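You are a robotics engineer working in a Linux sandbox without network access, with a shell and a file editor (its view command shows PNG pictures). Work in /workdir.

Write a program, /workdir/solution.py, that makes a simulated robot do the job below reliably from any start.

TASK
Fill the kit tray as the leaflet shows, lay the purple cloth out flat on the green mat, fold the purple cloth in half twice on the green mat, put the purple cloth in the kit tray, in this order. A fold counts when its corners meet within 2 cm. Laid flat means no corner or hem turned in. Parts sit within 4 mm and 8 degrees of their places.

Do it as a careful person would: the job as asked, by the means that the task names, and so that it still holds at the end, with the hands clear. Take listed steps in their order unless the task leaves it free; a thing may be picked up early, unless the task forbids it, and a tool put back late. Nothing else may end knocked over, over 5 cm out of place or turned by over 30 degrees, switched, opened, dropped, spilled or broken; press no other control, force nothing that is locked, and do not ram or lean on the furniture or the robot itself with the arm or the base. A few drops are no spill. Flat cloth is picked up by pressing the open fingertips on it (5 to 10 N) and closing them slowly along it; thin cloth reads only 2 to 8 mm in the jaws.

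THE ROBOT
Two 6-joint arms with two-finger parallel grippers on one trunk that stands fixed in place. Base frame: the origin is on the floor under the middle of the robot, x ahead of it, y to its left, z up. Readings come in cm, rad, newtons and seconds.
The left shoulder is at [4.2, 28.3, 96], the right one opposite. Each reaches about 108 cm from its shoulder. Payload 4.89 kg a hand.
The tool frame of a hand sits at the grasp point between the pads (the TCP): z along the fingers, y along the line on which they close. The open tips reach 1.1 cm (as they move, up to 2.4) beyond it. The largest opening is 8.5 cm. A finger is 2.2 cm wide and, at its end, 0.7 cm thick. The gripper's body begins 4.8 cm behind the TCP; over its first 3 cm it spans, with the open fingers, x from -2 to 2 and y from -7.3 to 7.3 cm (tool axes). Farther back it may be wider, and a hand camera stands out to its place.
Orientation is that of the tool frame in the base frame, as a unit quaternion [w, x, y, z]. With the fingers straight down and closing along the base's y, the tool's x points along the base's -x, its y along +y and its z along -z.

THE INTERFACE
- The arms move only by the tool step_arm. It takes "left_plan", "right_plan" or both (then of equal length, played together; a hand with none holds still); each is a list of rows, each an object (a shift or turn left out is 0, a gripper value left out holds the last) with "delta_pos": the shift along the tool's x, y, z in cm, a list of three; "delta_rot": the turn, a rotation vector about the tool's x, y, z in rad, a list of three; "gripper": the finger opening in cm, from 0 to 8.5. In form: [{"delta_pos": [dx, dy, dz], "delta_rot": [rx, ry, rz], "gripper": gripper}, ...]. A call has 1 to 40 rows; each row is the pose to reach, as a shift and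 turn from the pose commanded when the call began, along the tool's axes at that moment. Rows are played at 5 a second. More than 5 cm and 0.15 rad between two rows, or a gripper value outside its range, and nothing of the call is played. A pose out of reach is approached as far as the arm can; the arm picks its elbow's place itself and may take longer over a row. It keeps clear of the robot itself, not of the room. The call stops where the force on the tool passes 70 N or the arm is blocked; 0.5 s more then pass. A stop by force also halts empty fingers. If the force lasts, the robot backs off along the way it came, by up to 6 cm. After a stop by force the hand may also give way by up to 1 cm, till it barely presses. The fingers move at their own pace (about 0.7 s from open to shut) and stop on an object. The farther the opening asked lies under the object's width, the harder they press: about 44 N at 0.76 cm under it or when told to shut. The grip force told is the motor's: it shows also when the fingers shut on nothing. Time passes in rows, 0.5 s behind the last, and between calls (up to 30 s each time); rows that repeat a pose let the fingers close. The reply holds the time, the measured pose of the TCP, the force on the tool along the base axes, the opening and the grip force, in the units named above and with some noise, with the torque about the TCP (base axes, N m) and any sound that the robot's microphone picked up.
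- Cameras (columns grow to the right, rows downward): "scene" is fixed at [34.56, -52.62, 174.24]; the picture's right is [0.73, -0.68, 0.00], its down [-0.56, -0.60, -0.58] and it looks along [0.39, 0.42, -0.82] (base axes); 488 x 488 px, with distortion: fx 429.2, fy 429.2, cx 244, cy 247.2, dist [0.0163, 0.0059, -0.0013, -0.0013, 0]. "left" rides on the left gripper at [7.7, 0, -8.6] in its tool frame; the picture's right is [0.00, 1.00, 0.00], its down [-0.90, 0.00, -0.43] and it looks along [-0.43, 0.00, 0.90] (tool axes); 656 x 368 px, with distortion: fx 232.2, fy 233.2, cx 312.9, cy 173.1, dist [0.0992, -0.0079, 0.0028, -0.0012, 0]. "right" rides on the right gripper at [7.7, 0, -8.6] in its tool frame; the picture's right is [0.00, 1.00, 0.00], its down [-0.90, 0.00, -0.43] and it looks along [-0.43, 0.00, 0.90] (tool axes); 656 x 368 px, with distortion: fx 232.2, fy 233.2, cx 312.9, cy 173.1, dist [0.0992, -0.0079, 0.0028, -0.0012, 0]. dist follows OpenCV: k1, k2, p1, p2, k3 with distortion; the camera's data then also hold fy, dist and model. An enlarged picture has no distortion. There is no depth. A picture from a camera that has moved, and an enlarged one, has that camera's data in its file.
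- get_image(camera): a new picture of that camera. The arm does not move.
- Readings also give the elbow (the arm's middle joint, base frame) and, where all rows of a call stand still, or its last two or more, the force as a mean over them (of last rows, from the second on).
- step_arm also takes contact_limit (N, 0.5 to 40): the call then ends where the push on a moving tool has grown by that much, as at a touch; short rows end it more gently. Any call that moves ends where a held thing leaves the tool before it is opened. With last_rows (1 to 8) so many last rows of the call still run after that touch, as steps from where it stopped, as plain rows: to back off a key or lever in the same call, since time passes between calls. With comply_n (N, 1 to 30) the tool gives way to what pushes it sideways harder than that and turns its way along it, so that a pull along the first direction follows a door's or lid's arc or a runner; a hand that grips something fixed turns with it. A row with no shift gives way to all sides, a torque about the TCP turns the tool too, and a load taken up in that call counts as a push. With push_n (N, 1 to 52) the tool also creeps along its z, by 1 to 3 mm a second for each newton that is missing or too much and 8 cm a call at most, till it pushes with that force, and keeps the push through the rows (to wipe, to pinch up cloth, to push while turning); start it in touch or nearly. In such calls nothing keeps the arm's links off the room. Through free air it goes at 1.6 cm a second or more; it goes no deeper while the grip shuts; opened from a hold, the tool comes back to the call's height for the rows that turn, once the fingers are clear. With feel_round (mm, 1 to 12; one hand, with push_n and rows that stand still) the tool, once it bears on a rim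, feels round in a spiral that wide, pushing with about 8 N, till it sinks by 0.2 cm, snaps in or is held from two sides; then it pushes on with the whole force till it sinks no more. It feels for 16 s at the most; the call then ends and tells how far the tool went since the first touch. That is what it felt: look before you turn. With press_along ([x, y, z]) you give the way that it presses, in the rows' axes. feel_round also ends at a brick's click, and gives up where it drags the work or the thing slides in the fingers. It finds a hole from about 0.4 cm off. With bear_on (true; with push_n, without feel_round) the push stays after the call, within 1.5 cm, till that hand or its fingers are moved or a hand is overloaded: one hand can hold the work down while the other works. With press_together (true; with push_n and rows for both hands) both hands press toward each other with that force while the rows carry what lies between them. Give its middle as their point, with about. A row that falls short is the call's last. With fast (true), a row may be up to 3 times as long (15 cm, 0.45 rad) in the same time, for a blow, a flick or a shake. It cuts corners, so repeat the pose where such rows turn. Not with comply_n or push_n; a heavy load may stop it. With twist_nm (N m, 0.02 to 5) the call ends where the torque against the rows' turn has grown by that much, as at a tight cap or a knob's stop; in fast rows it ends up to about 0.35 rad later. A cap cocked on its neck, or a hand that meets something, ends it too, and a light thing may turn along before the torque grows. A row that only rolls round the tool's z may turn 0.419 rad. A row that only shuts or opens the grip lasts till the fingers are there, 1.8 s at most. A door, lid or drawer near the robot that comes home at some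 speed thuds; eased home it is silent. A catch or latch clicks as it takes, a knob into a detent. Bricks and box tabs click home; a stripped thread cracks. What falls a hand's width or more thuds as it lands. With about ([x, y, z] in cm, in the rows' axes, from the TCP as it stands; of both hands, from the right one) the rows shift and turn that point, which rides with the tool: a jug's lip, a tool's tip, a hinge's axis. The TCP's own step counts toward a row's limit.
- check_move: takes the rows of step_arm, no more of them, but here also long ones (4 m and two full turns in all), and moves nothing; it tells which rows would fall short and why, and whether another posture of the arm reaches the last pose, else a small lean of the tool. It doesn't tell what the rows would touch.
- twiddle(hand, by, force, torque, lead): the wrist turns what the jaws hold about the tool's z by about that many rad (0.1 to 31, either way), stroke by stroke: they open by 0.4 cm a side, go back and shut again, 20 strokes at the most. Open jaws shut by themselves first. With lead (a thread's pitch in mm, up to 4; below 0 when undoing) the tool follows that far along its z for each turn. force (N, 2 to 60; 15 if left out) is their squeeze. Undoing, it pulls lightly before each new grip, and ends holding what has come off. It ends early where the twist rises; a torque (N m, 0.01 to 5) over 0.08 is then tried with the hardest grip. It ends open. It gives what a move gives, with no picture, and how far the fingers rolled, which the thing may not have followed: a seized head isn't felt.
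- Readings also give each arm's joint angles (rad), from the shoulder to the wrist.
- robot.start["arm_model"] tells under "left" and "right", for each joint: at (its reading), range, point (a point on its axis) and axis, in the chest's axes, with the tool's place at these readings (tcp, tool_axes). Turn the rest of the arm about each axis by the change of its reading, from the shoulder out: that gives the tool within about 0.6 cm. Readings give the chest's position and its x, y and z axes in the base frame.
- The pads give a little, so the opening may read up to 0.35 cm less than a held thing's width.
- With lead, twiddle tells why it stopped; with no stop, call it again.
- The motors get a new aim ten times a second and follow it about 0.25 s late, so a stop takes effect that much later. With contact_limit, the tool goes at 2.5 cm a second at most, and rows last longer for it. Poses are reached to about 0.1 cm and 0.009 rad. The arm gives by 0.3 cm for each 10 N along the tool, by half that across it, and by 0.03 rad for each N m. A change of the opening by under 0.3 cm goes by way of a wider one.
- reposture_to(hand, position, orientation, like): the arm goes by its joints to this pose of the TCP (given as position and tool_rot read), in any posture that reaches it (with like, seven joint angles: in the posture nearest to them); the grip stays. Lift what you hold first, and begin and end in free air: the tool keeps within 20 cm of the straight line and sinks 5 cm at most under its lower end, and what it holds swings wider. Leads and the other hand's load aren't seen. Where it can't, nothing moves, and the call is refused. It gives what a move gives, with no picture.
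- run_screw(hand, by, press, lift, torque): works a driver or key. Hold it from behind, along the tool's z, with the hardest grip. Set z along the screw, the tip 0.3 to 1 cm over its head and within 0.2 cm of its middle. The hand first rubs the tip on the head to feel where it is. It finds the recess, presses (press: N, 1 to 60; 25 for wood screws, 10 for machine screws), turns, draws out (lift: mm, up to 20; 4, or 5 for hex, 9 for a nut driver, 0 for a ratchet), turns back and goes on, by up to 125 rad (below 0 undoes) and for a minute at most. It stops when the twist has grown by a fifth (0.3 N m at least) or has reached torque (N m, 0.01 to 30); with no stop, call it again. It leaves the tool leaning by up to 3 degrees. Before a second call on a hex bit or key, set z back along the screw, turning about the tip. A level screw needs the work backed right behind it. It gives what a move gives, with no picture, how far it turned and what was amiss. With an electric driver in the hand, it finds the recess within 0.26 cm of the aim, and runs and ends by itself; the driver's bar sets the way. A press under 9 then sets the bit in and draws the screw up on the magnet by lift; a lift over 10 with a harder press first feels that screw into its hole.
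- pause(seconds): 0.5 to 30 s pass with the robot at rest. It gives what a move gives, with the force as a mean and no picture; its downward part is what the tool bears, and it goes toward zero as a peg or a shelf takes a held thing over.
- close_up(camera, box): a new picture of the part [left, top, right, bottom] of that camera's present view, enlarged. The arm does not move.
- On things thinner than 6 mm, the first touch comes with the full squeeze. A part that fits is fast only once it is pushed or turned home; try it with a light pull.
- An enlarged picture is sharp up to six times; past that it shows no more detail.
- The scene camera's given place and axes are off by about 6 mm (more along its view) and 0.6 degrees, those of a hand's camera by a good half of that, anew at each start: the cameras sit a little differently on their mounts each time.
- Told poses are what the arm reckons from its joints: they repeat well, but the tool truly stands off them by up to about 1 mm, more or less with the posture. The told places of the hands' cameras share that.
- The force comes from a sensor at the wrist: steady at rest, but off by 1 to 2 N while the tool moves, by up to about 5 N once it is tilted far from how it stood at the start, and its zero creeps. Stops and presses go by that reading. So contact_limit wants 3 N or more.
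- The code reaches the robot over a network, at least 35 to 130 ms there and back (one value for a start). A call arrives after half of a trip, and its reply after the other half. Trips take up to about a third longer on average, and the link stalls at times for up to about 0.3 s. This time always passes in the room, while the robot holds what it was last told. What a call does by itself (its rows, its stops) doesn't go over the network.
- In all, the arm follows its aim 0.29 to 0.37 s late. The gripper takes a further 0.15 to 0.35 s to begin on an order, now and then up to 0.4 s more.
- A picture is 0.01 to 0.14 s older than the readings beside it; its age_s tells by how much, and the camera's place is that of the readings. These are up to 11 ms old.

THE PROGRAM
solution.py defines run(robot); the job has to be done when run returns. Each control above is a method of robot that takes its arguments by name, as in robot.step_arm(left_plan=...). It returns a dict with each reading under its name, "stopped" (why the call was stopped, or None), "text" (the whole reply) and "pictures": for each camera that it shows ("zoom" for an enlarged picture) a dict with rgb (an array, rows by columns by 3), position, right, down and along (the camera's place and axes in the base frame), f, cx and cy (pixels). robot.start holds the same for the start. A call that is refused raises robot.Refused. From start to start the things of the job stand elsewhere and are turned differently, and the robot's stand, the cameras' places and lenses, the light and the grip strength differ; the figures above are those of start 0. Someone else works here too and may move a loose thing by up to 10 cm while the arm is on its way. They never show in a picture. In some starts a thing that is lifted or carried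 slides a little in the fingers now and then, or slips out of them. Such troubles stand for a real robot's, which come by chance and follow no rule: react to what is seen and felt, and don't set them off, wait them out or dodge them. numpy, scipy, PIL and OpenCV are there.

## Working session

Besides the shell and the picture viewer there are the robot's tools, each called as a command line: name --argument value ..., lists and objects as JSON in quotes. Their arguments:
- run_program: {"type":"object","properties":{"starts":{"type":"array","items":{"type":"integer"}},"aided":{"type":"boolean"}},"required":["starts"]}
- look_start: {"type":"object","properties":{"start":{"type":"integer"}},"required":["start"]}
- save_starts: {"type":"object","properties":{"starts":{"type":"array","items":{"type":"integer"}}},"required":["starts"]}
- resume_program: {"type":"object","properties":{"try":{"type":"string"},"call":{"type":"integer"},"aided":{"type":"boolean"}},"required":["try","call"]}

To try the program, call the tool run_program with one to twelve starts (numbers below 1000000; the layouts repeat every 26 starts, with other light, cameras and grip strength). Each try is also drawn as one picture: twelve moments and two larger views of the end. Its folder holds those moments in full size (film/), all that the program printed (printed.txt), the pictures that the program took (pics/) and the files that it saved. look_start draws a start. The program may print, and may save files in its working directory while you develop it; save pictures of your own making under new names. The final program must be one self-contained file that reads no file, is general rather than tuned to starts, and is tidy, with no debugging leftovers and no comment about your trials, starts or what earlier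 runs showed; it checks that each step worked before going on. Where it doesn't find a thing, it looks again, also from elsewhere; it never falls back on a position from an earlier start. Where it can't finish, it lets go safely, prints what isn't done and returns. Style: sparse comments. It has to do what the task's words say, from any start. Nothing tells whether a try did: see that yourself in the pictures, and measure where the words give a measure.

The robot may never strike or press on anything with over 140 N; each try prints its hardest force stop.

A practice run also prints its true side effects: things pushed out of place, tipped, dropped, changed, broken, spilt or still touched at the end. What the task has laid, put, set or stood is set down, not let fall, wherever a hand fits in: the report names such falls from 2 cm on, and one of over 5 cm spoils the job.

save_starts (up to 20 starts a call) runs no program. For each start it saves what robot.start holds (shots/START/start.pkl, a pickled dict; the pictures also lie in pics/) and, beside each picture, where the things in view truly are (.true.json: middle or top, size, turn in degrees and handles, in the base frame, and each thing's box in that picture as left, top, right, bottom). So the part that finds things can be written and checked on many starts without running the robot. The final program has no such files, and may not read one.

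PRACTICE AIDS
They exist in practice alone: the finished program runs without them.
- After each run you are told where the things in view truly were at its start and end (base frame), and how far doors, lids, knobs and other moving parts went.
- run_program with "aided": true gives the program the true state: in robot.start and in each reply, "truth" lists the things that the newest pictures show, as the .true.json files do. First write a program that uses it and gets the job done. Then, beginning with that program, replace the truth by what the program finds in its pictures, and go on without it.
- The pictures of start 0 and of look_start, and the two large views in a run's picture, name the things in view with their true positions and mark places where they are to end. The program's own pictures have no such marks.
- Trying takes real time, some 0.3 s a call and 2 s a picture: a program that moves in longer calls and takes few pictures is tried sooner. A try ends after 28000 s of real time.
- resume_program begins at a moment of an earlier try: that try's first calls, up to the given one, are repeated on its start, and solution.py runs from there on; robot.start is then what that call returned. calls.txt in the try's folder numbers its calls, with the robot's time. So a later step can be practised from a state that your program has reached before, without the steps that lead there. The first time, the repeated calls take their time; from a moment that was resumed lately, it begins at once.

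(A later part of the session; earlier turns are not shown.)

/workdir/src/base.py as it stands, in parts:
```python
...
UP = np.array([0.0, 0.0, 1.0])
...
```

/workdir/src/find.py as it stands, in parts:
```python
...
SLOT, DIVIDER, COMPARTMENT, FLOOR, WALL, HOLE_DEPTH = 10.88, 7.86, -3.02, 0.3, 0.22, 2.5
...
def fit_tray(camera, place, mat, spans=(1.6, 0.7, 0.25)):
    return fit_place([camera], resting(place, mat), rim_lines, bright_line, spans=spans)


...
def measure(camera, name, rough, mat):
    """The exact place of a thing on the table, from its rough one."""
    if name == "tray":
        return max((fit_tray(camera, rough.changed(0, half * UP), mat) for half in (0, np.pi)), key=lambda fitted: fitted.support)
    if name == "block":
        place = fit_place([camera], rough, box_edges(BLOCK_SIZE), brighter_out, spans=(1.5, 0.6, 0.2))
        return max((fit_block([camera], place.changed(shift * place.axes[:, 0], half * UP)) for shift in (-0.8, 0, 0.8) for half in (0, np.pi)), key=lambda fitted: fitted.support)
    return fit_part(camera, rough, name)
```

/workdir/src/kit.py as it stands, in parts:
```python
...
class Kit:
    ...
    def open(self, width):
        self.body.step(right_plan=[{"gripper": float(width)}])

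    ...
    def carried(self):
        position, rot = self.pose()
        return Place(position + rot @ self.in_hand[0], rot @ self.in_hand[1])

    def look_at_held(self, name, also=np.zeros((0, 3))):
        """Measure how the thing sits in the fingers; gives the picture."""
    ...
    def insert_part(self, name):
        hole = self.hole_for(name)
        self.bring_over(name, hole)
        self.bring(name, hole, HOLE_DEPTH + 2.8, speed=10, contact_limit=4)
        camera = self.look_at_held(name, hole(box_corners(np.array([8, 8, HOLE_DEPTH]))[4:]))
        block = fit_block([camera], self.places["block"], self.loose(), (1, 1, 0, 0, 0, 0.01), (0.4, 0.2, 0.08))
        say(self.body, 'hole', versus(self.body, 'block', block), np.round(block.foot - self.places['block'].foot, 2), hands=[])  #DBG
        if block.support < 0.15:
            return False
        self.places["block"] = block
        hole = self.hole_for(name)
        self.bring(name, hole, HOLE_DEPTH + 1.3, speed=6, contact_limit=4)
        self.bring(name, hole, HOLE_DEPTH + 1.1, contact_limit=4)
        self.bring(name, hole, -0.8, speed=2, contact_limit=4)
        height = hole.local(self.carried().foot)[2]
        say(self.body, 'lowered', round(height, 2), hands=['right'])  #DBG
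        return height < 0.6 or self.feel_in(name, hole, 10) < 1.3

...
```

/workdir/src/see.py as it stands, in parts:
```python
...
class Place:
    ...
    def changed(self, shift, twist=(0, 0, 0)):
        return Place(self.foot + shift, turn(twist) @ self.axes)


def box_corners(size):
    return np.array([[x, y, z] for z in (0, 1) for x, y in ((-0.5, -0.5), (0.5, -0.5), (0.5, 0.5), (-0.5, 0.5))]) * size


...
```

```bash
cd /workdir; grep -h "felt\|SLIP\|barred" runs/036*/log.txt | cut -c1-200; echo; grep "tray" runs/036_start24/log.txt | cut -c1-170 | tail -22; echo; grep -v scan runs/036_start22/log.txt | cut -c1-190 | sed -n 8,50p; echo; grep -h " held " runs/036*/log.txt | sed 's/.*held //; s/at \[[^]]*\]//' | awk '{print}' | cut -c1-150
```

```text
[  465|  245] felt [-0.03  0.08 -0.31]  | r p[86.8, -5.6, 81.8] F[1.1, 0.2, 6.5] o2.36 g19.4
[  273|  164] SLIPPED | STOP row 13 (right hand): the held thing left the tool | r p[86.6, -24.0, 93.8] F[0.4, 1.2, 0.1] o0.0 g27.4
[  462|  269] SLIPPED  | r p[90.8, -57.6, 92.1] F[0.0, 0.9, 0.1] o0.56 g1.4
[  450|  237] felt [-0.02 -0.   -0.2 ]  | r p[87.3, -17.5, 81.6] F[-1.8, -0.2, 10.3] o2.49 g38.2
[  170|  113] SLIPPED | STOP row 5 (right hand): the held thing left the tool | r p[87.8, -57.8, 90.0] F[-0.6, -0.2, -0.4] o0.0 g25.0

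   scan tray at [84.77, -14.01, 74.02] yaw 89.4 tilt 0.0 score 0.90 | err [0.27, 0.49, 0.02] true tilt 0 yaw err 179.4
   scan tray at [84.77, -14.51, 74.02] yaw 89.4 tilt 0.0 score 0.88 | err [0.27, -0.01, 0.02] true tilt 0 yaw err 179.4
[  117|   72] locate tray at [84.52, -14.51, 74.02] yaw -90.0 tilt 0.0 support 1.00 | err [0.02, -0.01, 0.02] true tilt 0 yaw err -0.0 
   scan tray at [77.77, -14.51, 74.02] yaw 89.4 tilt 0.0 score 0.78 | err [1.27, 0.09, 0.02] true tilt 0 yaw err 179.4
[  154|   94] locate tray at [76.47, -14.53, 74.02] yaw -89.6 tilt 0.0 support 1.00 | err [-0.03, 0.07, 0.02] true tilt 0 yaw err 0.4 
   scan tray at [79.27, -14.51, 74.02] yaw 89.4 tilt 0.0 score 0.70 | err [2.77, -0.01, 0.02] true tilt 0 yaw err 179.4
[  575|  302] locate tray at [77.52, -14.45, 74.02] yaw 89.6 tilt 0.0 support 0.47 | err [1.02, 0.05, 0.02] true tilt 0 yaw err 179.6 
   scan tray at [78.27, -13.51, 74.02] yaw 89.4 tilt 0.0 score 0.73 | err [1.77, 0.99, 0.02] true tilt 0 yaw err 179.4
   scan tray at [79.27, -14.51, 74.02] yaw 89.4 tilt 0.0 score 0.75 | err [2.77, -0.01, 0.02] true tilt 0 yaw err 179.4
[  590|  309] locate tray at [79.0, -14.46, 74.02] yaw -90.4 tilt 0.0 support 0.42 | err [2.5, 0.04, 0.02] true tilt 0 yaw err -0.4 
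   scan tray at [78.27, -13.51, 74.02] yaw 89.4 tilt 0.0 score 0.73 | err [1.77, 0.99, 0.02] true tilt 0 yaw err 179.4
   scan tray at [79.27, -14.51, 74.02] yaw 89.4 tilt 0.0 score 0.75 | err [2.77, -0.01, 0.02] true tilt 0 yaw err 179.4
[  599|  314] locate tray at [79.02, -14.48, 74.02] yaw -90.4 tilt 0.0 support 0.42 | err [2.52, 0.02, 0.02] true tilt 0 yaw err -0.4 
   scan tray at [78.77, -14.51, 74.02] yaw 89.4 tilt 0.0 score 0.71 | err [2.27, -0.01, 0.02] true tilt 0 yaw err 179.4
   scan tray at [79.27, -14.51, 74.02] yaw 89.4 tilt 0.0 score 0.72 | err [2.77, -0.01, 0.02] true tilt 0 yaw err 179.4
[  613|  321] locate tray at [78.3, -14.46, 74.02] yaw 89.5 tilt 0.0 support 0.44 | err [1.8, 0.04, 0.02] true tilt 0 yaw err 179.5 
   scan tray at [78.77, -14.51, 74.02] yaw 89.4 tilt 0.0 score 0.72 | err [2.27, -0.01, 0.02] true tilt 0 yaw err 179.4
   scan tray at [79.27, -14.51, 74.02] yaw 89.4 tilt 0.0 score 0.72 | err [2.77, -0.01, 0.02] true tilt 0 yaw err 179.4
[  621|  324] locate tray at [78.27, -14.48, 74.02] yaw 89.6 tilt 0.0 support 0.45 | err [1.77, 0.02, 0.02] true tilt 0 yaw err 179.6 
   scan tray at [78.27, -13.51, 74.02] yaw 89.4 tilt 0.0 score 0.72 | err [1.77, 0.99, 0.02] true tilt 0 yaw err 179.4
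   scan tray at [79.27, -14.51, 74.02] yaw 89.4 tilt 0.0 score 0.75 | err [2.77, -0.01, 0.02] true tilt 0 yaw err 179.4
[  637|  332] locate tray at [78.34, -14.46, 74.02] yaw 89.6 tilt 0.0 support 0.42 | err [1.84, 0.04, 0.02] true tilt 0 yaw err 179.6 

[  136|   88] grip [-31.   0.] -0.87 7.4 
[  141|   91] close look block at [92.41, -41.87, 73.95] yaw -30.8 tilt 0.0 support 0.94 | err [-0.09, 0.03, -0.05] true tilt 0 yaw err 0.2 
[  150|   96] close look block at [92.42, -41.88, 73.95] yaw -30.8 tilt 0.0 support 0.76 | err [-0.08, 0.02, -0.05] true tilt 0 yaw err 0.2 
[  153|   98] gripped  | r p[92.4, -41.8, 78.3] F[-0.3, 0.2, 0.0] o5.4 g33.6
[  169|  105] held block at [87.21, -19.81, 79.43] yaw -107.2 tilt 0.6 support 0.79 | err [-0.09, -0.03, 0.03] true tilt 1 yaw err -0.2 moved [-0.08 -0.11 -0.11] [ 0.2 -0.   0.1] 
[  178|  110] lowered 1.01  | r p[87.4, -19.7, 79.6] F[-0.6, 0.3, 0.2] o5.4 g33.7
[  194|  119] confirm block at [87.37, -19.64, 74.55] yaw -107.2 tilt 0.6 support 1.00 | err [-0.13, 0.03, 0.05] true tilt 1 yaw err -0.2 [-0.07  0.03  0.19] 
[  198|  122] locate blue at [67.81, -34.75, 73.95] yaw 0.0 tilt 0.0 support 0.75 | err [-0.09, 0.05, -0.0] true tilt 0 
[  198|  122] grip [7. 0.] -1.0 5.0 
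[  204|  126] close look blue at [67.85, -34.73, 73.95] yaw 0.0 tilt 0.0 support 0.88 | err [-0.05, 0.07, -0.0] true tilt 0 
[  211|  130] close look blue at [67.89, -34.74, 73.95] yaw 0.0 tilt 0.0 support 0.84 | err [-0.01, 0.06, -0.0] true tilt 0 
[  213|  132] gripped  | r p[67.8, -34.8, 79.5] F[0.0, 0.9, 0.3] o3.0 g34.0
[  226|  137] held blue at [89.54, -12.3, 81.67] yaw 65.8 tilt 1.0 support 0.84 | err [-0.05, 0.11, 0.02] true tilt 1 moved [-0.11  0.09  0.  ] [0. 0. 0.] 
[  226|  137] hole block at [87.34, -19.62, 74.55] yaw -107.3 tilt 0.6 support 0.32 | err [-0.16, 0.06, 0.05] true tilt 1 yaw err -0.3 [-0.02  0.03  0.  ] 
[  236|  142] lowered -0.14 | STOP row 12 (right hand): touch | r p[89.6, -12.5, 81.8] F[0.1, 1.0, 0.5] o2.96 g34.2
[  241|  145] confirm True blue at [89.6, -12.38, 76.33] yaw -107.3 tilt 0.6 | err [-0.1, 0.07, 0.18] true tilt 1 
[  248|  149] locate green at [79.42, -58.35, 73.95] yaw 0.0 tilt 0.0 support 0.73 | err [-0.08, -0.05, -0.0] true tilt 0 
[  248|  149] grip [-13.   0.] -1.0 5.0 
[  253|  152] close look green at [79.46, -58.28, 73.95] yaw 0.0 tilt 0.0 support 0.90 | err [-0.04, 0.02, -0.0] true tilt 0 
[  260|  157] close look green at [79.48, -58.3, 73.95] yaw 0.0 tilt 0.0 support 0.95 | err [-0.02, 0.0, -0.0] true tilt 0 
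[  263|  159] gripped  | r p[79.5, -58.3, 79.5] F[0.3, 0.5, 0.2] o2.96 g33.3
[  273|  164] SLIPPED | STOP row 13 (right hand): the held thing left the tool | r p[86.6, -24.0, 93.8] F[0.4, 1.2, 0.1] o0.0 g27.4
[  286|  172] locate green at [83.74, -36.74, 73.95] yaw 0.0 tilt 0.0 support 0.80 | err [-0.06, -0.04, -0.0] true tilt 0 
[  287|  172] grip [4. 0.] -1.0 5.0 
[  292|  175] close look green at [83.77, -36.7, 73.95] yaw 0.0 tilt 0.0 support 0.91 | err [-0.03, 0.0, -0.0] true tilt 0 
[  299|  180] close look green at [83.84, -36.7, 73.95] yaw 0.0 tilt 0.0 support 0.79 | err [0.04, 0.0, -0.0] true tilt 0 
[  302|  182] gripped  | r p[83.8, -36.7, 79.6] F[0.4, 0.3, 0.3] o3.0 g33.5
[  318|  190] held green at [87.95, -17.55, 81.55] yaw 69.3 tilt 0.4 support 0.95 | err [-0.05, 0.12, 0.0] true tilt 0 moved [-0.08  0.06  0.  ] [0. 0. 0.] 
[  318|  190] hole block at [87.32, -19.63, 74.55] yaw -107.1 tilt 0.6 support 0.38 | err [-0.07, 0.04, 0.05] true tilt 1 yaw err -0.1 [-0.02 -0.02  0.  ] 
[  328|  196] lowered -0.18 | STOP row 12 (right hand): touch | r p[88.0, -17.7, 81.7] F[0.3, 0.7, 0.9] o3.0 g34.0
[  333|  198] confirm True green at [87.97, -17.55, 76.27] yaw -107.1 tilt 0.6 | err [-0.03, 0.11, 0.12] true tilt 1 
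[  340|  202] locate yellow at [77.1, -47.78, 73.95] yaw 0.0 tilt 0.0 support 0.88 | err [-0.1, 0.02, -0.05] true tilt 0 
[  340|  202] grip [-5.  0.] -1.0 4.4 
[  345|  205] close look yellow at [77.13, -47.76, 73.95] yaw 0.0 tilt 0.0 support 0.91 | err [-0.07, 0.04, -0.05] true tilt 0 
[  352|  210] close look yellow at [77.2, -47.75, 73.95] yaw 0.0 tilt 0.0 support 0.95 | err [-0.0, 0.05, -0.05] true tilt 0 
[  356|  212] gripped  | r p[77.2, -47.7, 79.5] F[-0.2, 0.7, 0.5] o2.48 g33.9
[  376|  222] held yellow at [86.26, -22.48, 81.58] yaw 77.3 tilt 0.4 support 1.00 | err [-0.05, 0.1, -0.02] true tilt 0 moved [-0.09  0.11  0.  ] [0. 0. 0.] 
[  376|  222] hole block at [87.36, -19.63, 74.55] yaw -107.3 tilt 0.6 support 0.54 | err [-0.03, 0.05, 0.05] true tilt 1 yaw err -0.3 [0.04 0.01 0.  ] 
[  387|  227] lowered -0.19 | STOP row 11 (right hand): touch | r p[86.5, -22.6, 81.6] F[0.4, 0.1, 1.8] o2.48 g34.3
[  393|  230] confirm True yellow at [86.47, -22.51, 76.22] yaw -107.3 tilt 0.6 | err [-0.03, 0.05, 0.12] true tilt 1 
[  402|  235] locate red at [95.65, -57.22, 73.95] yaw 0.0 tilt 0.0 support 0.88 | err [-0.05, -0.02, -0.0] true tilt 0 
[  402|  235] grip [-10.   2.] -0.84 4.4 
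[  406|  237] close look red at [95.71, -57.18, 73.95] yaw 0.0 tilt 0.0 support 0.98 | err [0.01, 0.02, -0.0] true tilt 0 

block  yaw -91.6 tilt 0.0 support 0.76 | err [0.09, -0.14, 0.07] true tilt 0 yaw err 0.4 moved [-0.01  0.06 -0.07] [ 0.1 -0.2  0.1] 
blue  yaw 91.0 tilt 0.1 support 0.97 | err [-0.04, -0.0, 0.01] true tilt 0 moved [ 0.09  0.02 -0.  ] [0. 0. 0.] 
green  yaw 98.0 tilt 0.3 support 0.97 | err [-0.01, -0.02, 0.01] true tilt 0 moved [ 0.2   0.01 -0.  ] [0. 0. 0.] 
yellow  yaw 94.2 tilt 0.3 support 1.00 | err [-0.04, 0.05, -0.01] true tilt 0 moved [0.15 0.   0.  ] [0. 0. 0.] 
red  yaw 84.1 tilt 0.3 support 1.00 | err [0.01, 0.03, -0.01] true tilt 0 moved [0.1 0.  0. ] [0. 0. 0.] 
block  yaw -127.4 tilt 0.5 support 0.84 | err [0.08, -0.1, -0.02] true tilt 0 yaw err -0.4 moved [ 0.16  0.09 -0.09] [-0.4  0.   0.1] 
blue  yaw 67.7 tilt 0.6 support 0.95 | err [0.04, 0.07, -0.04] true tilt 0 moved [-0.03  0.02  0.  ] [0. 0. 0.] 
green  yaw 65.3 tilt 0.8 support 0.92 | err [0.03, 0.1, -0.06] true tilt 1 moved [0.01 0.04 0.  ] [0. 0. 0.] 
yellow  yaw 61.1 tilt 0.3 support 1.00 | err [0.14, 0.04, -0.03] true tilt 0 moved [ 0.03 -0.07 -0.  ] [0. 0. 0.] 
red  yaw 50.2 tilt 0.3 support 0.97 | err [0.06, -0.03, -0.02] true tilt 0 moved [ 0.03 -0.02 -0.  ] [0. 0. 0.] 
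block  yaw -1.0 tilt 0.4 support 0.78 | err [0.07, 0.18, 0.01] true tilt 1 yaw err 0.0 moved [-0.17  0.09 -0.07] [ 0.4 -0.2  0.2] 
green  yaw 3.7 tilt 0.8 support 0.95 | err [0.04, 0.11, -0.04] true tilt 1 moved [-0.    0.16  0.  ] [0. 0. 0.] 
blue  yaw -7.1 tilt 0.5 support 0.97 | err [0.03, 0.12, -0.07] true tilt 0 moved [-0.    0.06  0.  ] [0. 0. 0.] 
yellow  yaw -5.3 tilt 0.6 support 0.97 | err [0.07, 0.14, -0.09] true tilt 0 moved [-0.01  0.1   0.  ] [0. 0. 0.] 
red  yaw -3.9 tilt 0.4 support 0.97 | err [0.11, 0.18, -0.03] true tilt 0 moved [0.04 0.17 0.  ] [0. 0. 0.] 
block  yaw -177.0 tilt 0.6 support 0.77 | err [0.02, -0.08, 0.21] true tilt 1 yaw err -0.0 moved [ 0.01 -0.11 -0.1 ] [ 0.4 -0.2  0.2] 
green  yaw 15.8 tilt 0.4 support 0.97 | err [0.07, 0.01, 0.1] true tilt 1 moved [-0.   -0.04 -0.  ] [0. 0. 0.] 
blue  yaw -39.4 tilt 0.8 support 0.89 | err [0.14, -0.09, 0.11] true tilt 1 moved [-0.09 -0.02 -0.  ] [0. 0. 0.] 
yellow  yaw 17.2 tilt 0.8 support 1.00 | err [0.13, -0.09, 0.09] true tilt 1 moved [-0.03 -0.1  -0.  ] [0. 0. 0.] 
red  yaw 16.4 tilt 0.5 support 1.00 | err [0.11, -0.03, 0.12] true tilt 1 moved [ 0.06 -0.05 -0.  ] [0. 0. 0.] 
block  yaw 36.0 tilt 0.7 support 0.47 | err [0.15, 0.03, 0.14] true tilt 0 yaw err -0.0 moved [-0.01 -0.03 -0.1 ] [-0.  -0.4  0.1] 
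block  yaw 172.2 tilt 0.7 support 0.73 | err [0.05, -0.07, 0.12] true tilt 1 yaw err 0.2 moved [-0.13 -0.01 -0.12] [ 0.  -0.3  0.5] 
blue  yaw 6.7 tilt 0.2 support 0.92 | err [0.17, 0.06, 0.04] true tilt 0 moved [-0.01  0.08  0.  ] [0. 0. 0.] 
green  yaw 12.2 tilt 0.8 support 0.95 | err [0.13, -0.03, 0.04] true tilt 1 moved [-0.02  0.01  0.  ] [0. 0. 0.] 
yellow  yaw 8.3 tilt 0.3 support 1.00 | err [0.14, -0.08, 0.06] true tilt 0 moved [ 0.02  0.01 -0.  ] [0. 0. 0.] 
red  yaw 2.0 tilt 0.5 support 1.00 | err [0.15, 0.02, 0.01] true tilt 1 moved [-0.01  0.02  0.  ] [0. 0. 0.] 
block  yaw -66.7 tilt 0.6 support 0.78 | err [0.06, 0.07, -0.03] true tilt 0 yaw err 0.3 moved [-0.16 -0.03 -0.01] [-0.1 -0.2  0.1] 
green  yaw -53.3 tilt 0.7 support 0.95 | err [0.02, 0.07, -0.08] true tilt 1 moved [-0.06 -0.05 -0.  ] [0. 0. 0.] 
red  yaw -64.2 tilt 0.6 support 0.97 | err [0.01, 0.09, -0.05] true tilt 1 moved [ 0.02 -0.04  0.  ] [0. 0. 0.] 
blue  yaw -52.8 tilt 0.7 support 0.92 | err [-0.06, 0.06, -0.1] true tilt 0 moved [-0.05 -0.03 -0.  ] [0. 0. 0.] 
yellow  yaw -57.4 tilt 0.7 support 1.00 | err [-0.07, 0.08, -0.04] true tilt 1 moved [-0.06 -0.02 -0.  ] [0. 0. 0.] 
block  yaw -107.2 tilt 0.6 support 0.79 | err [-0.09, -0.03, 0.03] true tilt 1 yaw err -0.2 moved [-0.08 -0.11 -0.11] [ 0.2 -0.   0.1] 
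blue  yaw 65.8 tilt 1.0 support 0.84 | err [-0.05, 0.11, 0.02] true tilt 1 moved [-0.11  0.09  0.  ] [0. 0. 0.] 
thing left the tool | r p[86.6, -24.0, 93.8] F[0.4, 1.2, 0.1] o0.0 g27.4
green  yaw 69.3 tilt 0.4 support 0.95 | err [-0.05, 0.12, 0.0] true tilt 0 moved [-0.08  0.06  0.  ] [0. 0. 0.] 
yellow  yaw 77.3 tilt 0.4 support 1.00 | err [-0.05, 0.1, -0.02] true tilt 0 moved [-0.09  0.11  0.  ] [0. 0. 0.] 
red  yaw 84.2 tilt 0.6 support 1.00 | err [-0.1, 0.09, -0.04] true tilt 1 moved [-0.01  0.08  0.  ] [0. 0. 0.] 
block  yaw -89.5 tilt 0.8 support 0.81 | err [0.0, 0.04, 0.13] true tilt 0 yaw err -0.5 moved [-0.08  0.03 -0.13] [ 0.1 -0.5 -0.1] 
blue  yaw 88.2 tilt 0.2 support 0.89 | err [-0.06, 0.08, 0.05] true tilt 0 moved [-0.13  0.03  0.  ] [0. 0. 0.] 
green  yaw 80.4 tilt 0.1 support 0.95 | err [-0.03, 0.15, 0.05] true tilt 0 moved [-0.07  0.04  0.  ] [0. 0. 0.] 
yellow  yaw 95.5 tilt 0.2 support 0.97 | err [0.03, 0.07, 0.01] true tilt 1 moved [-0.12 -0.02 -0.  ] [0. 0. 0.] 
red  yaw 91.9 tilt 0.1 support 0.97 | err [-0.05, 0.08, -0.08] true tilt 0 moved [-0.06  0.04  0.  ] [0. 0. 0.] 
block  yaw -66.1 tilt 0.2 support 0.68 | err [-0.03, 0.03, 0.04] true tilt 0 yaw err -0.1 moved [ 0.    0.   -0.02] [ 0.1 -0.1 -0. ] 
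block  yaw 175.9 tilt 0.5 support 0.77 | err [-0.02, 0.11, 0.02] true tilt 0 yaw err -0.1 moved [ 0.13  0.08 -0.01] [-0.1 -0.2 -0.1] 
blue  yaw 10.2 tilt 0.5 support 0.92 | err [-0.01, 0.03, 0.06] true tilt 1 moved [-0.07  0.06 -0.  ] [0. 0. 0.] 
green  yaw 12.7 tilt 0.4 support 0.95 | err [0.11, 0.01, 0.03] true tilt 0 moved [-0.07  0.07  0.  ] [0. 0. 0.] 
red  yaw -3.2 tilt 0.5 support 1.00 | err [0.05, 0.09, -0.01] true tilt 1 moved [-0.04  0.01  0.  ] [0. 0. 0.] 
yellow  yaw -0.5 tilt 0.4 support 0.97 | err [0.04, -0.01, -0.04] true tilt 0 moved [-0.07  0.01  0.  ] [0. 0. 0.] 
block  yaw -23.4 tilt 0.6 support 0.76 | err [0.12, 0.05, -0.08] true tilt 0 yaw err -0.4 moved [-0.1   0.08 -0.03] [ 0.1 -0.4  0.3] 
thing left the tool | r p[87.8, -57.8, 90.0] F[-0.6, -0.2, -0.4] o0.0 g25.0
block  yaw 146.4 tilt 0.6 support 0.75 | err [0.08, -0.06, -0.02] true tilt 1 yaw err 0.4 moved [ 0.04  0.02 -0.09] [-0.5 -0.4 -0. ] 
yellow  yaw -28.1 tilt 0.6 support 0.97 | err [0.05, 0.01, -0.15] true tilt 1 moved [-0.03  0.1  -0.  ] [0. 0. 0.] 
red  yaw -15.3 tilt 0.6 support 1.00 | err [0.12, 0.15, -0.06] true tilt 1 moved [0.04 0.11 0.  ] [0. 0. 0.] 
blue  yaw 22.1 tilt 0.6 support 0.89 | err [0.1, 0.05, -0.11] true tilt 1 moved [-0.08  0.16  0.  ] [0. 0. 0.] 
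green  yaw -17.4 tilt 0.6 support 1.00 | err [0.07, 0.09, -0.12] true tilt 1 moved [0.03 0.13 0.  ] [0. 0. 0.] 
```

```bash
cd /workdir && for f in $(grep -l felt runs/036*/log.txt); do echo $f; grep -v scan $f | grep -B6 -A2 felt | cut -c1-210; done; grep -v scan runs/036_start22/log.txt | grep -A12 "269\] SLIP" | cut -c1-200;  grep -v scan runs/036_start9/log.txt | grep -B3 -A8 "SLIP" | cut -c1-200
```

```text
runs/036_start13/log.txt
[  373|  208] close look red at [85.81, -37.39, 73.95] yaw 0.0 tilt 0.0 support 0.98 | err [0.11, 0.21, 0.0] true tilt 0 
[  380|  213] close look red at [85.81, -37.43, 73.95] yaw 0.0 tilt 0.0 support 0.97 | err [0.11, 0.17, 0.0] true tilt 0 
[  383|  215] gripped  | r p[85.8, -37.4, 79.6] F[0.6, 0.7, 0.4] o2.36 g20.2
[  399|  222] held red at [86.82, -5.5, 81.82] yaw -3.9 tilt 0.4 support 0.97 | err [0.11, 0.18, -0.03] true tilt 0 moved [0.04 0.17 0.  ] [0. 0. 0.] 
[  399|  222] hole block at [78.97, -5.35, 74.76] yaw -0.8 tilt 0.6 support 0.46 | err [-0.03, 0.12, 0.15] true tilt 0 yaw err 0.2 [-0.05  0.    0.  ] 
[  408|  226] lowered 2.09 | STOP row 6 (right hand): touch | r p[86.8, -5.8, 84.2] F[0.7, 0.4, -0.4] o2.36 g20.0
[  465|  245] felt [-0.03  0.08 -0.31]  | r p[86.8, -5.6, 81.8] F[1.1, 0.2, 6.5] o2.36 g19.4
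[  472|  248] confirm True red at [86.79, -5.48, 76.45] yaw -0.8 tilt 0.6 | err [0.09, 0.08, 0.3] true tilt 0 
[  477|  250] locate tray at [78.76, -16.33, 74.1] yaw -1.3 tilt 0.6 support 0.79 | err [0.06, 0.15, -0.1] true tilt 0 yaw err -0.3 
runs/036_start24/log.txt
[  354|  198] close look yellow at [84.61, -49.26, 74.02] yaw 0.0 tilt 0.0 support 0.95 | err [0.01, 0.04, 0.02] true tilt 0 
[  362|  203] close look yellow at [84.67, -49.25, 74.02] yaw 0.0 tilt 0.0 support 0.95 | err [0.07, 0.05, 0.02] true tilt 0 
[  365|  205] gripped  | r p[84.7, -49.3, 79.6] F[-0.1, -0.8, 0.6] o2.49 g37.6
[  384|  214] held yellow at [87.34, -17.33, 81.51] yaw 95.5 tilt 0.2 support 0.97 | err [0.03, 0.07, 0.01] true tilt 1 moved [-0.12 -0.02 -0.  ] [0. 0. 0.] 
[  384|  214] hole block at [87.29, -14.44, 74.47] yaw -89.8 tilt 0.0 support 0.51 | err [-0.01, 0.06, 0.07] true tilt 0 yaw err -0.8 [0.05 0.03 0.  ] 
[  393|  218] lowered 2.29 | STOP row 6 (right hand): touch | r p[87.3, -17.5, 84.1] F[0.0, 0.2, 0.2] o2.49 g37.4
[  450|  237] felt [-0.02 -0.   -0.2 ]  | r p[87.3, -17.5, 81.6] F[-1.8, -0.2, 10.3] o2.49 g38.2
[  457|  241] confirm True yellow at [87.3, -17.44, 76.17] yaw -89.8 tilt 0.0 | err [-0.0, 0.16, 0.17] true tilt 0 
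[  466|  246] locate red at [100.62, -43.65, 74.02] yaw 0.0 tilt 0.0 support 0.80 | err [0.02, 0.05, 0.07] true tilt 0 
[  462|  269] SLIPPED  | r p[90.8, -57.6, 92.1] F[0.0, 0.9, 0.1] o0.56 g1.4
[  476|  277] locate red at [90.67, -57.7, 75.15] yaw 53.8 tilt 90.0 support 0.78 | err [0.06, 0.06, -0.05] true tilt 90 
[  477|  277] grip [-36.   0.] -1.0 4.4 
[  483|  281] close look red at [90.7, -57.61, 75.15] yaw 51.7 tilt 90.0 support 1.00 | err [0.0, 0.04, -0.05] true tilt 90 
[  493|  287] close look red at [90.72, -57.66, 75.15] yaw 52.3 tilt 90.0 support 0.94 | err [0.05, 0.02, -0.05] true tilt 90 
[  496|  289] gripped  | r p[93.2, -59.6, 76.7] F[-0.5, 0.8, 0.6] o2.32 g33.5
[  516|  300] set down [ 81.96 -57.57  75.15] | STOP row 9 (right hand): touch | r p[83.7, -54.9, 76.7] F[-0.3, 1.3, 0.7] o2.32 g33.7
[  528|  306] locate red at [81.87, -57.62, 75.15] yaw -31.8 tilt 90.0 support 0.82 | err [-0.14, 0.04, -0.05] true tilt 90 
[  528|  306] grip [ 58. -43.] -0.62 4.4 
[  537|  312] close look red at [81.9, -57.6, 75.15] yaw -32.5 tilt 90.0 support 1.00 | err [-0.08, 0.03, -0.05] true tilt 90 
[  545|  318] close look red at [81.9, -57.6, 75.15] yaw -32.3 tilt 90.0 support 0.98 | err [-0.09, 0.04, -0.05] true tilt 90 
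[  547|  319] gripped  | r p[84.2, -54.1, 76.7] F[1.9, 3.0, 0.3] o2.36 g33.7
[  574|  332] set down [ 81.91 -57.58  73.98] | STOP row 8 (right hand): touch | r p[80.4, -57.3, 78.2] F[-1.4, -2.0, -1.3] o2.36 g34.3
[  154|  102] close look block at [89.65, -58.58, 73.91] yaw -23.4 tilt 0.0 support 0.96 | err [0.05, 0.12, -0.09] true tilt 0 yaw err -0.4 
[  163|  108] close look block at [89.63, -58.55, 73.91] yaw -23.4 tilt 0.0 support 0.65 | err [0.03, 0.15, -0.09] true tilt 0 yaw err -0.4 
[  166|  110] gripped  | r p[87.8, -57.9, 78.4] F[0.2, -0.4, 0.1] o5.4 g32.4
[  170|  113] SLIPPED | STOP row 5 (right hand): the held thing left the tool | r p[87.8, -57.8, 90.0] F[-0.6, -0.2, -0.4] o0.0 g25.0
[  184|  121] locate block at [88.48, -57.56, 73.91] yaw -31.9 tilt 0.0 support 0.88 | err [-0.02, 0.04, -0.09] true tilt 0 yaw err 0.1 
[  184|  121] grip [-32.   0.] -0.76 7.4 
[  189|  124] close look block at [88.52, -57.47, 73.91] yaw -31.8 tilt 0.0 support 0.99 | err [0.02, 0.13, -0.09] true tilt 0 yaw err 0.2 
[  197|  129] close look block at [88.53, -57.48, 73.91] yaw -31.8 tilt 0.0 support 0.67 | err [0.03, 0.12, -0.09] true tilt 0 yaw err 0.2 
[  200|  131] gripped  | r p[88.5, -57.4, 78.3] F[-0.7, -0.6, 0.4] o5.4 g33.1
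[  223|  142] held block at [79.97, -36.04, 79.38] yaw 146.4 tilt 0.6 support 0.75 | err [0.08, -0.06, -0.02] true tilt 1 yaw err 0.4 moved [ 0.04  0.02 -0.09] [-0.5 -0.4 -0. ] 
[  232|  147] lowered 0.87  | r p[80.0, -36.0, 79.5] F[-0.1, 0.1, 1.1] o5.4 g33.0
[  248|  157] confirm block at [79.98, -35.9, 74.46] yaw 146.5 tilt 0.5 support 1.00 | err [-0.02, 0.08, -0.04] true tilt 0 yaw err 0.5 [ 0.08 -0.08  0.18] 
```

```bash
cd /workdir && python3 - <<'EOF'
p='src/find.py'; s=open(p).read()
s=s.replace('''        return max((fit_tray(camera, rough.changed(0, half * UP), mat) for half in (0, np.pi)), key=lambda fitted: fitted.support)
''','''        return max((fit_tray(camera, rough.changed([x, 0, 0], half * UP), mat) for x in (0, -2, -4) for half in (0, np.pi)), key=lambda fitted: fitted.support)
''')
open(p,'w').write(s)
p='src/kit.py'; s=open(p).read()
s=s.replace('''        camera = self.look_at_held(name, hole(box_corners(np.array([8, 8, HOLE_DEPTH]))[4:]))
''','''        before = self.carried()
        camera = self.look_at_held(name, hole(box_corners(np.array([8, 8, HOLE_DEPTH]))[4:]))
''')
s=s.replace('''        if block.support < 0.15:
            return False
''','''        if block.support < 0.15 or np.linalg.norm(self.carried().foot - before.foot) > 0.35:
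            return False
''')
open(p,'w').write(s)
EOF
cat src/old/exp4lib.py src/old/exp5.py src/old/exp6.py src/old/exp7.py
```

```text
def shot(b, name, half=24):
    t = truth(b, 'purple cloth')
    c = zoom_at(b, 'scene', np.array(t['centre']), half)
    save(name, c.rgb)
    t = truth(b, 'purple cloth')
    log('   ', name, t['own_corners'], t['lies_open'], t['top_z'])

def ridge_rot(w, hand, tip, along, least, yaw=None):
    reach = w.body.reach[hand]
    for l in np.arange(least, 0.9, 0.03):
        rot = down_pose(along if yaw is None else yaw, l, along)
        if reach.allows(tip - TIP * rot[:, 2], rot, 1.0):
            return rot
    log('no reach', hand, tip)
    return rot

def press(b, hands, force):
    for h in hands:
        free = b.force(h)
        for _ in range(3):
            b.step(**{h + "_plan": [{}] * 3}, push_n=force)
            if (free - b.force(h)) @ b.r(h)[:, 2] > 0.55 * force:
                break

def pinch2(w, spec, opening, steps, push=6, quick=True):
    body = w.body
    goal = lambda hand, z: tip_goal(at(spec[hand][0], w.level + z), ridge_rot(w, hand, at(spec[hand][0], w.level + max(z, 4)), *spec[hand][1:]), opening)
    body.move({hand: [goal(hand, 12), goal(hand, 4), goal(hand, 2), goal(hand, 0.6)] for hand in spec}, speed=24)
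    say(body, 'over', hands=spec)
    if body.state['stopped']: shot(body, 'stuck'); raise SystemExit
    press(body, spec, push)
    say(body, 'pressed', hands=spec)
    widths = np.linspace(opening, 0, steps + 1)[1:]
    rows = [{"gripper": float(width), "delta_pos": [0.03 * (i % 2) * quick, 0, 0]} for i, width in enumerate(widths)]
    body.step(**{hand + "_plan": rows + [{}] * 3 for hand in spec}, push_n=push)
    say(body, 'shut', hands=spec)
    body.move({hand: [(body.p(hand) + 2 * UP, None, 0.0)] for hand in spec}, speed=6)
    say(body, 'pinched', hands=spec)

def follow(w, spec, shifts, speed):
    tips = lambda hand, s: at(spec[hand][0], w.level) + s
    return w.body.move({hand: [tip_goal(tips(hand, s), ridge_rot(w, hand, tips(hand, s), *spec[hand][1:])) for s in shifts] for hand in spec}, speed=speed)

def lay(w, spec, shift, way, drag=8, height=1.5, sweep=0):
    b = w.body
    end = at(shift, 0) + 6 * way
    follow(w, spec, [18 * UP], 12)
    axis = unit(at(spec['left'][0] - spec['right'][0], 0))
    p0 = {h: b.p(h) for h in spec}
    b.move({h: [(b.p(h) + OUTWARD[h] * 3 * axis, None, None)] for h in spec}, speed=1.5, contact_limit=3)
    for h in spec:
        spec[h] = (spec[h][0] + (b.p(h) - p0[h] - 0.25 * OUTWARD[h] * axis)[:2],) + spec[h][1:]
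    say(b, 'up', hands=spec); shot(b, 'up')
    follow(w, spec, [end + s * way + z * UP for s, z in ((-15 - drag, 18), (-12 - drag, 13), (-6 - drag, 7), (-5, 3), (0, height))], 10)
    say(b, 'laid', hands=spec); shot(b, 'laid')
    if b.state['stopped']: raise SystemExit
    b.step(**{hand + "_plan": [{"gripper": 4.0}] for hand in spec})
    b.move({hand: [(b.p(hand) + sweep * way, None, None), (b.p(hand) + sweep * way + 6 * UP, None, None)] for hand in spec}, speed=8)

def mids_of(o):
    q = o.quad()[0]
    return (q + np.roll(q, 1, 0)) / 2

def run(robot):
    prepare(robot)
    v = variant()
    b = Body(robot)
    mat = np.array(truth(b, 'green mat')['top'])
    w = ClothWork(b, mat)
    half = w.pair_now()[2] - 0.4
    path = ((-25, 31), (-25, 20), (-16, 9), (-8, 4), (-3.5, 3))
    b.move(w.pair_path([(np.array([w.mat[0] + x, w.mat[1], w.level + z]), np.pi / 2, half, np.array([0.8, -0.8])) for x, z in path]), speed=15)
    say(b, 'laid')
    b.step(**{h + "_plan": [{"gripper": 5.0}] for h in HANDS})
    b.move({h: [(b.p(h) - 5 * b.r(h)[:, 2], None, None)] for h in HANDS}, speed=10)
    o = w.look(); w.note('part'); shot(b, 'part')
    tips = sorted(sorted(o.tips, key=lambda t: -t.point[0])[:2], key=lambda t: -t.point[1])
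    starts = {h: at(t.point + 4.2 * t.inward, w.level + 0.2) for h, t in zip(HANDS, tips)}
    span = np.linalg.norm(starts['left'] - starts['right'])
    log('span', span)
    ends = {h: at(w.mat + [10.0, OUTWARD[h] * (span / 2 + 0.2)], w.level + 0.2) for h in HANDS}
    rots = {h: b.reach[h].leaning(ends[h] + 4 * UP, b.reach[h].bearing(ends[h]), ahead=TIP, spare=1.0) for h in HANDS}
    b.move({h: [tip_goal(starts[h] + 10 * UP, rots[h], 2.5), tip_goal(starts[h] + 0.4 * UP, rots[h])] for h in HANDS}, speed=20)
    press(b, HANDS, 8)
    say(b, 'pressed')
    b.move({h: [(b.p(h) + ends[h] - starts[h], None, None)] for h in HANDS}, speed=5, push_n=8)
    say(b, 'dragged')
    b.move({h: [(b.p(h) + 4 * UP, None, None)] for h in HANDS}, speed=10)
    o = w.look(); w.note('flat'); shot(b, 'end')
    mids = mids_of(o)
    L, R = mids[mids[:, 1].argmax()], mids[mids[:, 1].argmin()]
    a = angle_of(L - R); d = heading(a)[:2]
    spec = {'left': (L - 2.2 * d, a - np.pi, 0.0), 'right': (R + 2.2 * d, a, 0.0)}
    pinch2(w, spec, 4.0, 12)
    lay(w, spec, np.array([77, 15]) - (L + R) / 2, heading(a + np.pi / 2))
    o = w.look(); w.note('fold1'); shot(b, 'fold1')
    mids = mids_of(o)
    F, N = mids[mids[:, 0].argmax()], mids[mids[:, 0].argmin()]
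    a = angle_of(F - N); d = heading(a)[:2]
    spec = {'left': (F - 2.0 * d, a, 0.0), 'right': (N + 2.0 * d, a, 0.7)}
    pinch2(w, spec, 4.0, 12)
    lay(w, spec, np.array([77, 8]) - (F + N) / 2, heading(a - np.pi / 2), drag=5)
    o = w.look(); w.note('fold2'); shot(b, 'fold2')

def run(robot):
    prepare(robot)
    v = variant()
    b = Body(robot)
    mat = np.array([86.5, 16.5, 74.2])
    w = ClothWork(b, mat)
    spec = {h: (w.tip(h)[:2], w.yaw(h), l) for h, l in zip(HANDS, (0.0, 0.7))}
    d = unit(spec['left'][0] - spec['right'][0])
    spec['left'] = (spec['left'][0] - 0.2 * d,) + spec['left'][1:]
    way = heading(angle_of(d) - np.pi / 2)
    end = at(np.array([77, 2.5]) - (spec['left'][0] + spec['right'][0]) / 2, 0)
    follow(w, spec, [end + s * way + z * UP for s, z in ((-24, 18), (-23, 14.8), (-14, 11.8), (-9, 8), (-4, 3), (0, 1.2))], 10)
    say(b, 'laid'); shot(b, 'laid', 16)
    b.step(**{hand + "_plan": [{"gripper": 4.0}] for hand in spec})
    b.move({h: [(b.p(h) - 6 * b.r(h)[:, 2], None, None), (b.p(h) - 6 * b.r(h)[:, 2] + [-12 * (h == 'right'), -12 * (h == 'right'), 3], None, None)] for h in HANDS})
    say(b, 'off')
    o = w.look(); w.note('fold2'); shot(b, 'fold2', 16)
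    q = o.quad()[0]; mids = mids_of(o)
    S = mids[mids[:, 1].argmin()]; inward = unit(q.mean(0) - S)
    inset = [1.2, 2.0, 1.2, 3.0][v]
    spec = {'right': (S + inset * inward, wrap(angle_of(inward) - np.pi / 2), 0.0)}
    b.go('left', REST['left'], down_pose())
    pinch2(w, spec, [4.0, 5.0, 5.0, 6.0][v], 12)
    follow(w, spec, [20 * UP], 12)
    say(b, 'up', hands=spec); shot(b, 'up', 16)
    spec = {'right': (np.array([81.5, -14.5 - 7.3]), 0.0, 0.0)}
    way = heading(-np.pi / 2)
    follow(w, spec, [s * way + z * UP for s, z in ((-22, 20), (-16, 15.5), (-10, 11), (-4, 4.5), (0, 1.2))], 10)
    say(b, 'laid', hands=spec); shot(b, 'laid', 16)
    b.step(right_plan=[{"gripper": 3.0}])
    b.go('right', b.p('right') + 10 * UP)
    b.go('right', REST['right'])
    shot(b, 'end', 16)

def run(robot):
    import pickle
    b = Body(robot)
    rng = np.random.default_rng(variant())
    out = []
    while len(out) < 150:
        mid = np.array([rng.uniform(70, 90), rng.uniform(-10, 25), rng.choice([78, 95])])
        a = np.pi / 2 + rng.uniform(-1.7, 1.7); half = rng.uniform(3, 14)
        P = {h: mid + OUTWARD[h] * half * heading(a) for h in HANDS}
        Rr = {h: down_pose(rng.uniform(-2, 2), rng.uniform(0, 0.6), b.reach[h].bearing(P[h]) + rng.uniform(-1.5, 1.5)) for h in HANDS}
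        if not all(b.reach[h].allows(P[h], Rr[h], 1) for h in HANDS): continue
        S = [b.reach[h].spheres(P[h], Rr[h]) for h in HANDS]
        if not -2 < gap(*S) < 8: continue
        plans = {}
        for h in HANDS:
            r0 = b.r(h); far = P[h] - 0.3 * at(P[h] - b.reach[h].base, 0) + [0, OUTWARD[h] * 10, 0]
            plans[h + '_plan'] = [{'delta_pos': (r0.T @ (p - b.p(h))).tolist(), 'delta_rot': turn_vector(r0.T @ r).tolist(), 'gripper': 4} for p, r in ((far, b.r(h)), (far, Rr[h]), (P[h], Rr[h]))]
        rep = robot.check_move(**plans)
        out.append((P, Rr, rep['text']))
    pickle.dump(out, open('checks.pkl', 'wb'))
```

```bash
cd /workdir && ls -d runs/02[0-6]*; for d in runs/023_start50 runs/024*; do echo $d; ls $d | grep "^v" | tr '\n' ' '; done; cat runs/023_start50/log.txt | cut -c1-260 | tail -30; cat tmp/mm.py
```

```text
runs/020_start50
runs/021_start50
runs/022_start50
runs/023_start50
runs/024_start50
runs/025_start50
runs/026_start0
runs/023_start50
v01_part.png v02_part.png v03_flat.png v04_end.png v05_up.png v06_laid.png v07_fold1.png v08_fold1.png v09_up.png v10_laid.png v11_fold2.png v12_fold2.png runs/024_start50
v01_laid.png v02_fold2.png v03_fold2.png v04_up.png v05_laid.png v06_end.png variant 0
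[   37|   73] laid  | l p[83.0, 28.5, 79.5] F[-0.8, -2.8, -0.4] o0.2 g7.4 | r p[82.9, 4.5, 79.6] F[-0.4, 2.4, -0.6] o0.28 g6.7
[   56|   82] look [[64.0, 32.1, 66.3], [64.3, 3.7, 63.9], [84.7, 1.0, 74.7], [87.0, 29.3, 74.5]] 0.69 75.5 area 580 off 0.67 
    part [[64.0, 32.1, 66.3], [64.3, 3.7, 63.9], [84.7, 1.0, 74.7], [87.0, 29.3, 74.5]] 0.69 75.5
span 22.748263036793777
[   71|   89] pressed  | l p[84.5, 26.8, 76.8] F[-2.7, 0.1, 10.8] o2.52 g0.9 | r p[82.3, 4.2, 77.0] F[-3.5, -1.1, 7.3] o2.52 g0.6
[   85|   93] dragged  | l p[96.6, 27.9, 76.8] F[-3.3, -0.1, 7.7] o2.52 g1.0 | r p[96.5, 5.0, 76.9] F[-3.9, -0.5, 7.5] o2.52 g0.6
[   98|  101] look [[69.6, 33.7, 74.8], [66.9, 4.7, 74.9], [96.3, 1.7, 74.3], [99.2, 30.4, 74.4]] 0.98 75.3 area 864 off 0.6 
    end [[69.6, 33.7, 74.8], [66.9, 4.7, 74.9], [96.3, 1.7, 74.3], [99.2, 30.4, 74.4]] 0.98 75.3
[  104|  105] over  | l p[84.8, 29.8, 77.2] F[-0.6, -0.1, 0.3] o4.05 g0.0 | r p[82.1, 5.3, 77.2] F[-0.4, 0.0, -0.2] o4.0 g0.0
[  112|  108] pressed  | l p[84.8, 29.8, 76.6] F[-0.9, 0.1, 4.3] o4.08 g0.3 | r p[82.1, 5.3, 76.7] F[-0.6, -0.7, 6.0] o4.0 g0.5
[  133|  114] shut | STOP row 11 (right hand): the held thing left the tool | l p[84.8, 29.8, 76.9] F[-0.2, -0.2, 0.4] o0.25 g18.6 | r p[82.1, 5.3, 76.9] F[-0.6, 0.1, 1.0] o0.35 g1.0
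[  138|  115] pinched  | l p[84.8, 29.8, 78.8] F[0.2, -0.2, -0.6] o0.25 g22.8 | r p[82.1, 5.3, 78.8] F[-0.2, -0.2, -1.4] o0.25 g23.2
[  155|  118] up | STOP row 6 (left hand): touch | l p[84.9, 30.7, 94.6] F[-0.2, -1.3, -0.3] o0.25 g23.1 | r p[82.0, 4.9, 94.6] F[-0.4, 1.5, -0.5] o0.25 g22.7
    up [[83.6, 32.2, 78.8], [80.9, 4.1, 78.9], [82.3, 3.4, 78.8], [85.6, 32.2, 78.6]] 0.07 93.6
no reach left [95.29965005 25.96018975 92.2       ]
[  187|  125] laid  | l p[72.5, 28.5, 78.1] F[0.4, -2.4, 0.2] o0.25 g22.7 | r p[69.6, 2.9, 78.1] F[0.1, 2.0, -0.7] o0.25 g23.2
    laid [[85.2, 29.0, 74.3], [81.7, 0.0, 74.3], [82.4, -0.3, 74.5], [85.6, 28.8, 74.5]] 0.47 77.0
[  204|  136] look [[85.0, 28.9, 74.3], [81.7, 0.0, 74.3], [82.4, -0.3, 74.5], [85.4, 28.7, 74.5]] 0.51 75.7 area 438 off 0.28 
    fold1 [[85.0, 28.9, 74.3], [81.7, 0.0, 74.3], [82.4, -0.3, 74.5], [85.4, 28.7, 74.5]] 0.51 75.7
[  210|  140] over  | l p[82.7, 14.3, 77.2] F[-0.4, -0.2, 0.2] o4.05 g0.2 | r p[71.1, 15.7, 77.3] F[-2.3, 1.3, -0.2] o4.05 g0.0
[  229|  145] pressed  | l p[82.7, 14.3, 76.8] F[-1.5, 0.2, 5.5] o4.05 g0.3 | r p[71.7, 15.7, 76.8] F[-3.2, 1.7, 3.9] o4.08 g0.5
[  250|  149] shut  | l p[82.7, 14.3, 76.9] F[-1.5, 0.5, 5.3] o0.35 g14.9 | r p[71.8, 15.7, 76.9] F[-1.9, 0.9, 6.9] o0.45 g16.6
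[  260|  150] pinched  | l p[82.7, 14.3, 78.5] F[-0.2, -0.1, -0.9] o0.35 g14.2 | r p[71.8, 15.7, 78.6] F[-1.8, 1.0, -0.2] o0.4 g15.3
[  286|  155] up | STOP row 3 (left hand): touch | l p[82.8, 14.4, 94.6] F[-1.3, 0.3, -0.1] o0.35 g14.4 | r p[71.0, 15.7, 94.6] F[-0.6, 0.8, -0.4] o0.4 g14.9
    up [[83.3, 14.3, 78.5], [83.1, 14.3, 78.8], [83.9, 12.7, 79.2], [84.0, 15.9, 79.6]] 0.08 93.6
[  328|  159] laid  | l p[81.7, 1.5, 78.0] F[0.2, 0.3, 0.1] o0.35 g13.8 | r p[70.3, 2.7, 78.1] F[-2.0, 1.3, -0.2] o0.4 g14.5
    laid [[84.0, 14.0, 74.7], [83.0, 12.0, 75.6], [84.4, 12.5, 74.5], [84.1, 14.2, 76.2]] 0.24 77.2
[  346|  166] look [[84.1, 14.2, 74.4], [83.1, 12.4, 75.6], [84.4, 12.6, 74.4], [84.2, 14.5, 75.7]] 0.26 76.9 area 222 off 2.29 
    fold2 [[84.1, 14.2, 74.4], [83.1, 12.4, 75.6], [84.4, 12.6, 74.4], [84.2, 14.5, 75.7]] 0.26 76.9
import sys,cv2,numpy as np,glob,os
# usage: mm.py out cols cellw file...
out,cols,w=sys.argv[1],int(sys.argv[2]),int(sys.argv[3])
ims=[]
for f in sys.argv[4:]:
    im=cv2.imread(f)
    if im is None: continue
    g=float(os.environ.get('G',0.75))
    im=(255*(im/255.)**g).astype(np.uint8)
    im=cv2.resize(im,(w,int(im.shape[0]*w/im.shape[1])),interpolation=cv2.INTER_AREA)
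    cv2.putText(im,os.path.basename(f)[:-4],(3,14),0,0.5,(0,255,255),1)
    ims.append(im)
rows=[]
for i in range(0,len(ims),cols):
    r=ims[i:i+cols]; h=max(x.shape[0] for x in r)
    r=[np.pad(x,((0,h-x.shape[0]),(0,0),(0,0))) for x in r]
    while len(r)<cols: r.append(np.zeros((h,w,3),np.uint8))
    rows.append(np.hstack(r))
cv2.imwrite(out,np.vstack(rows))
```

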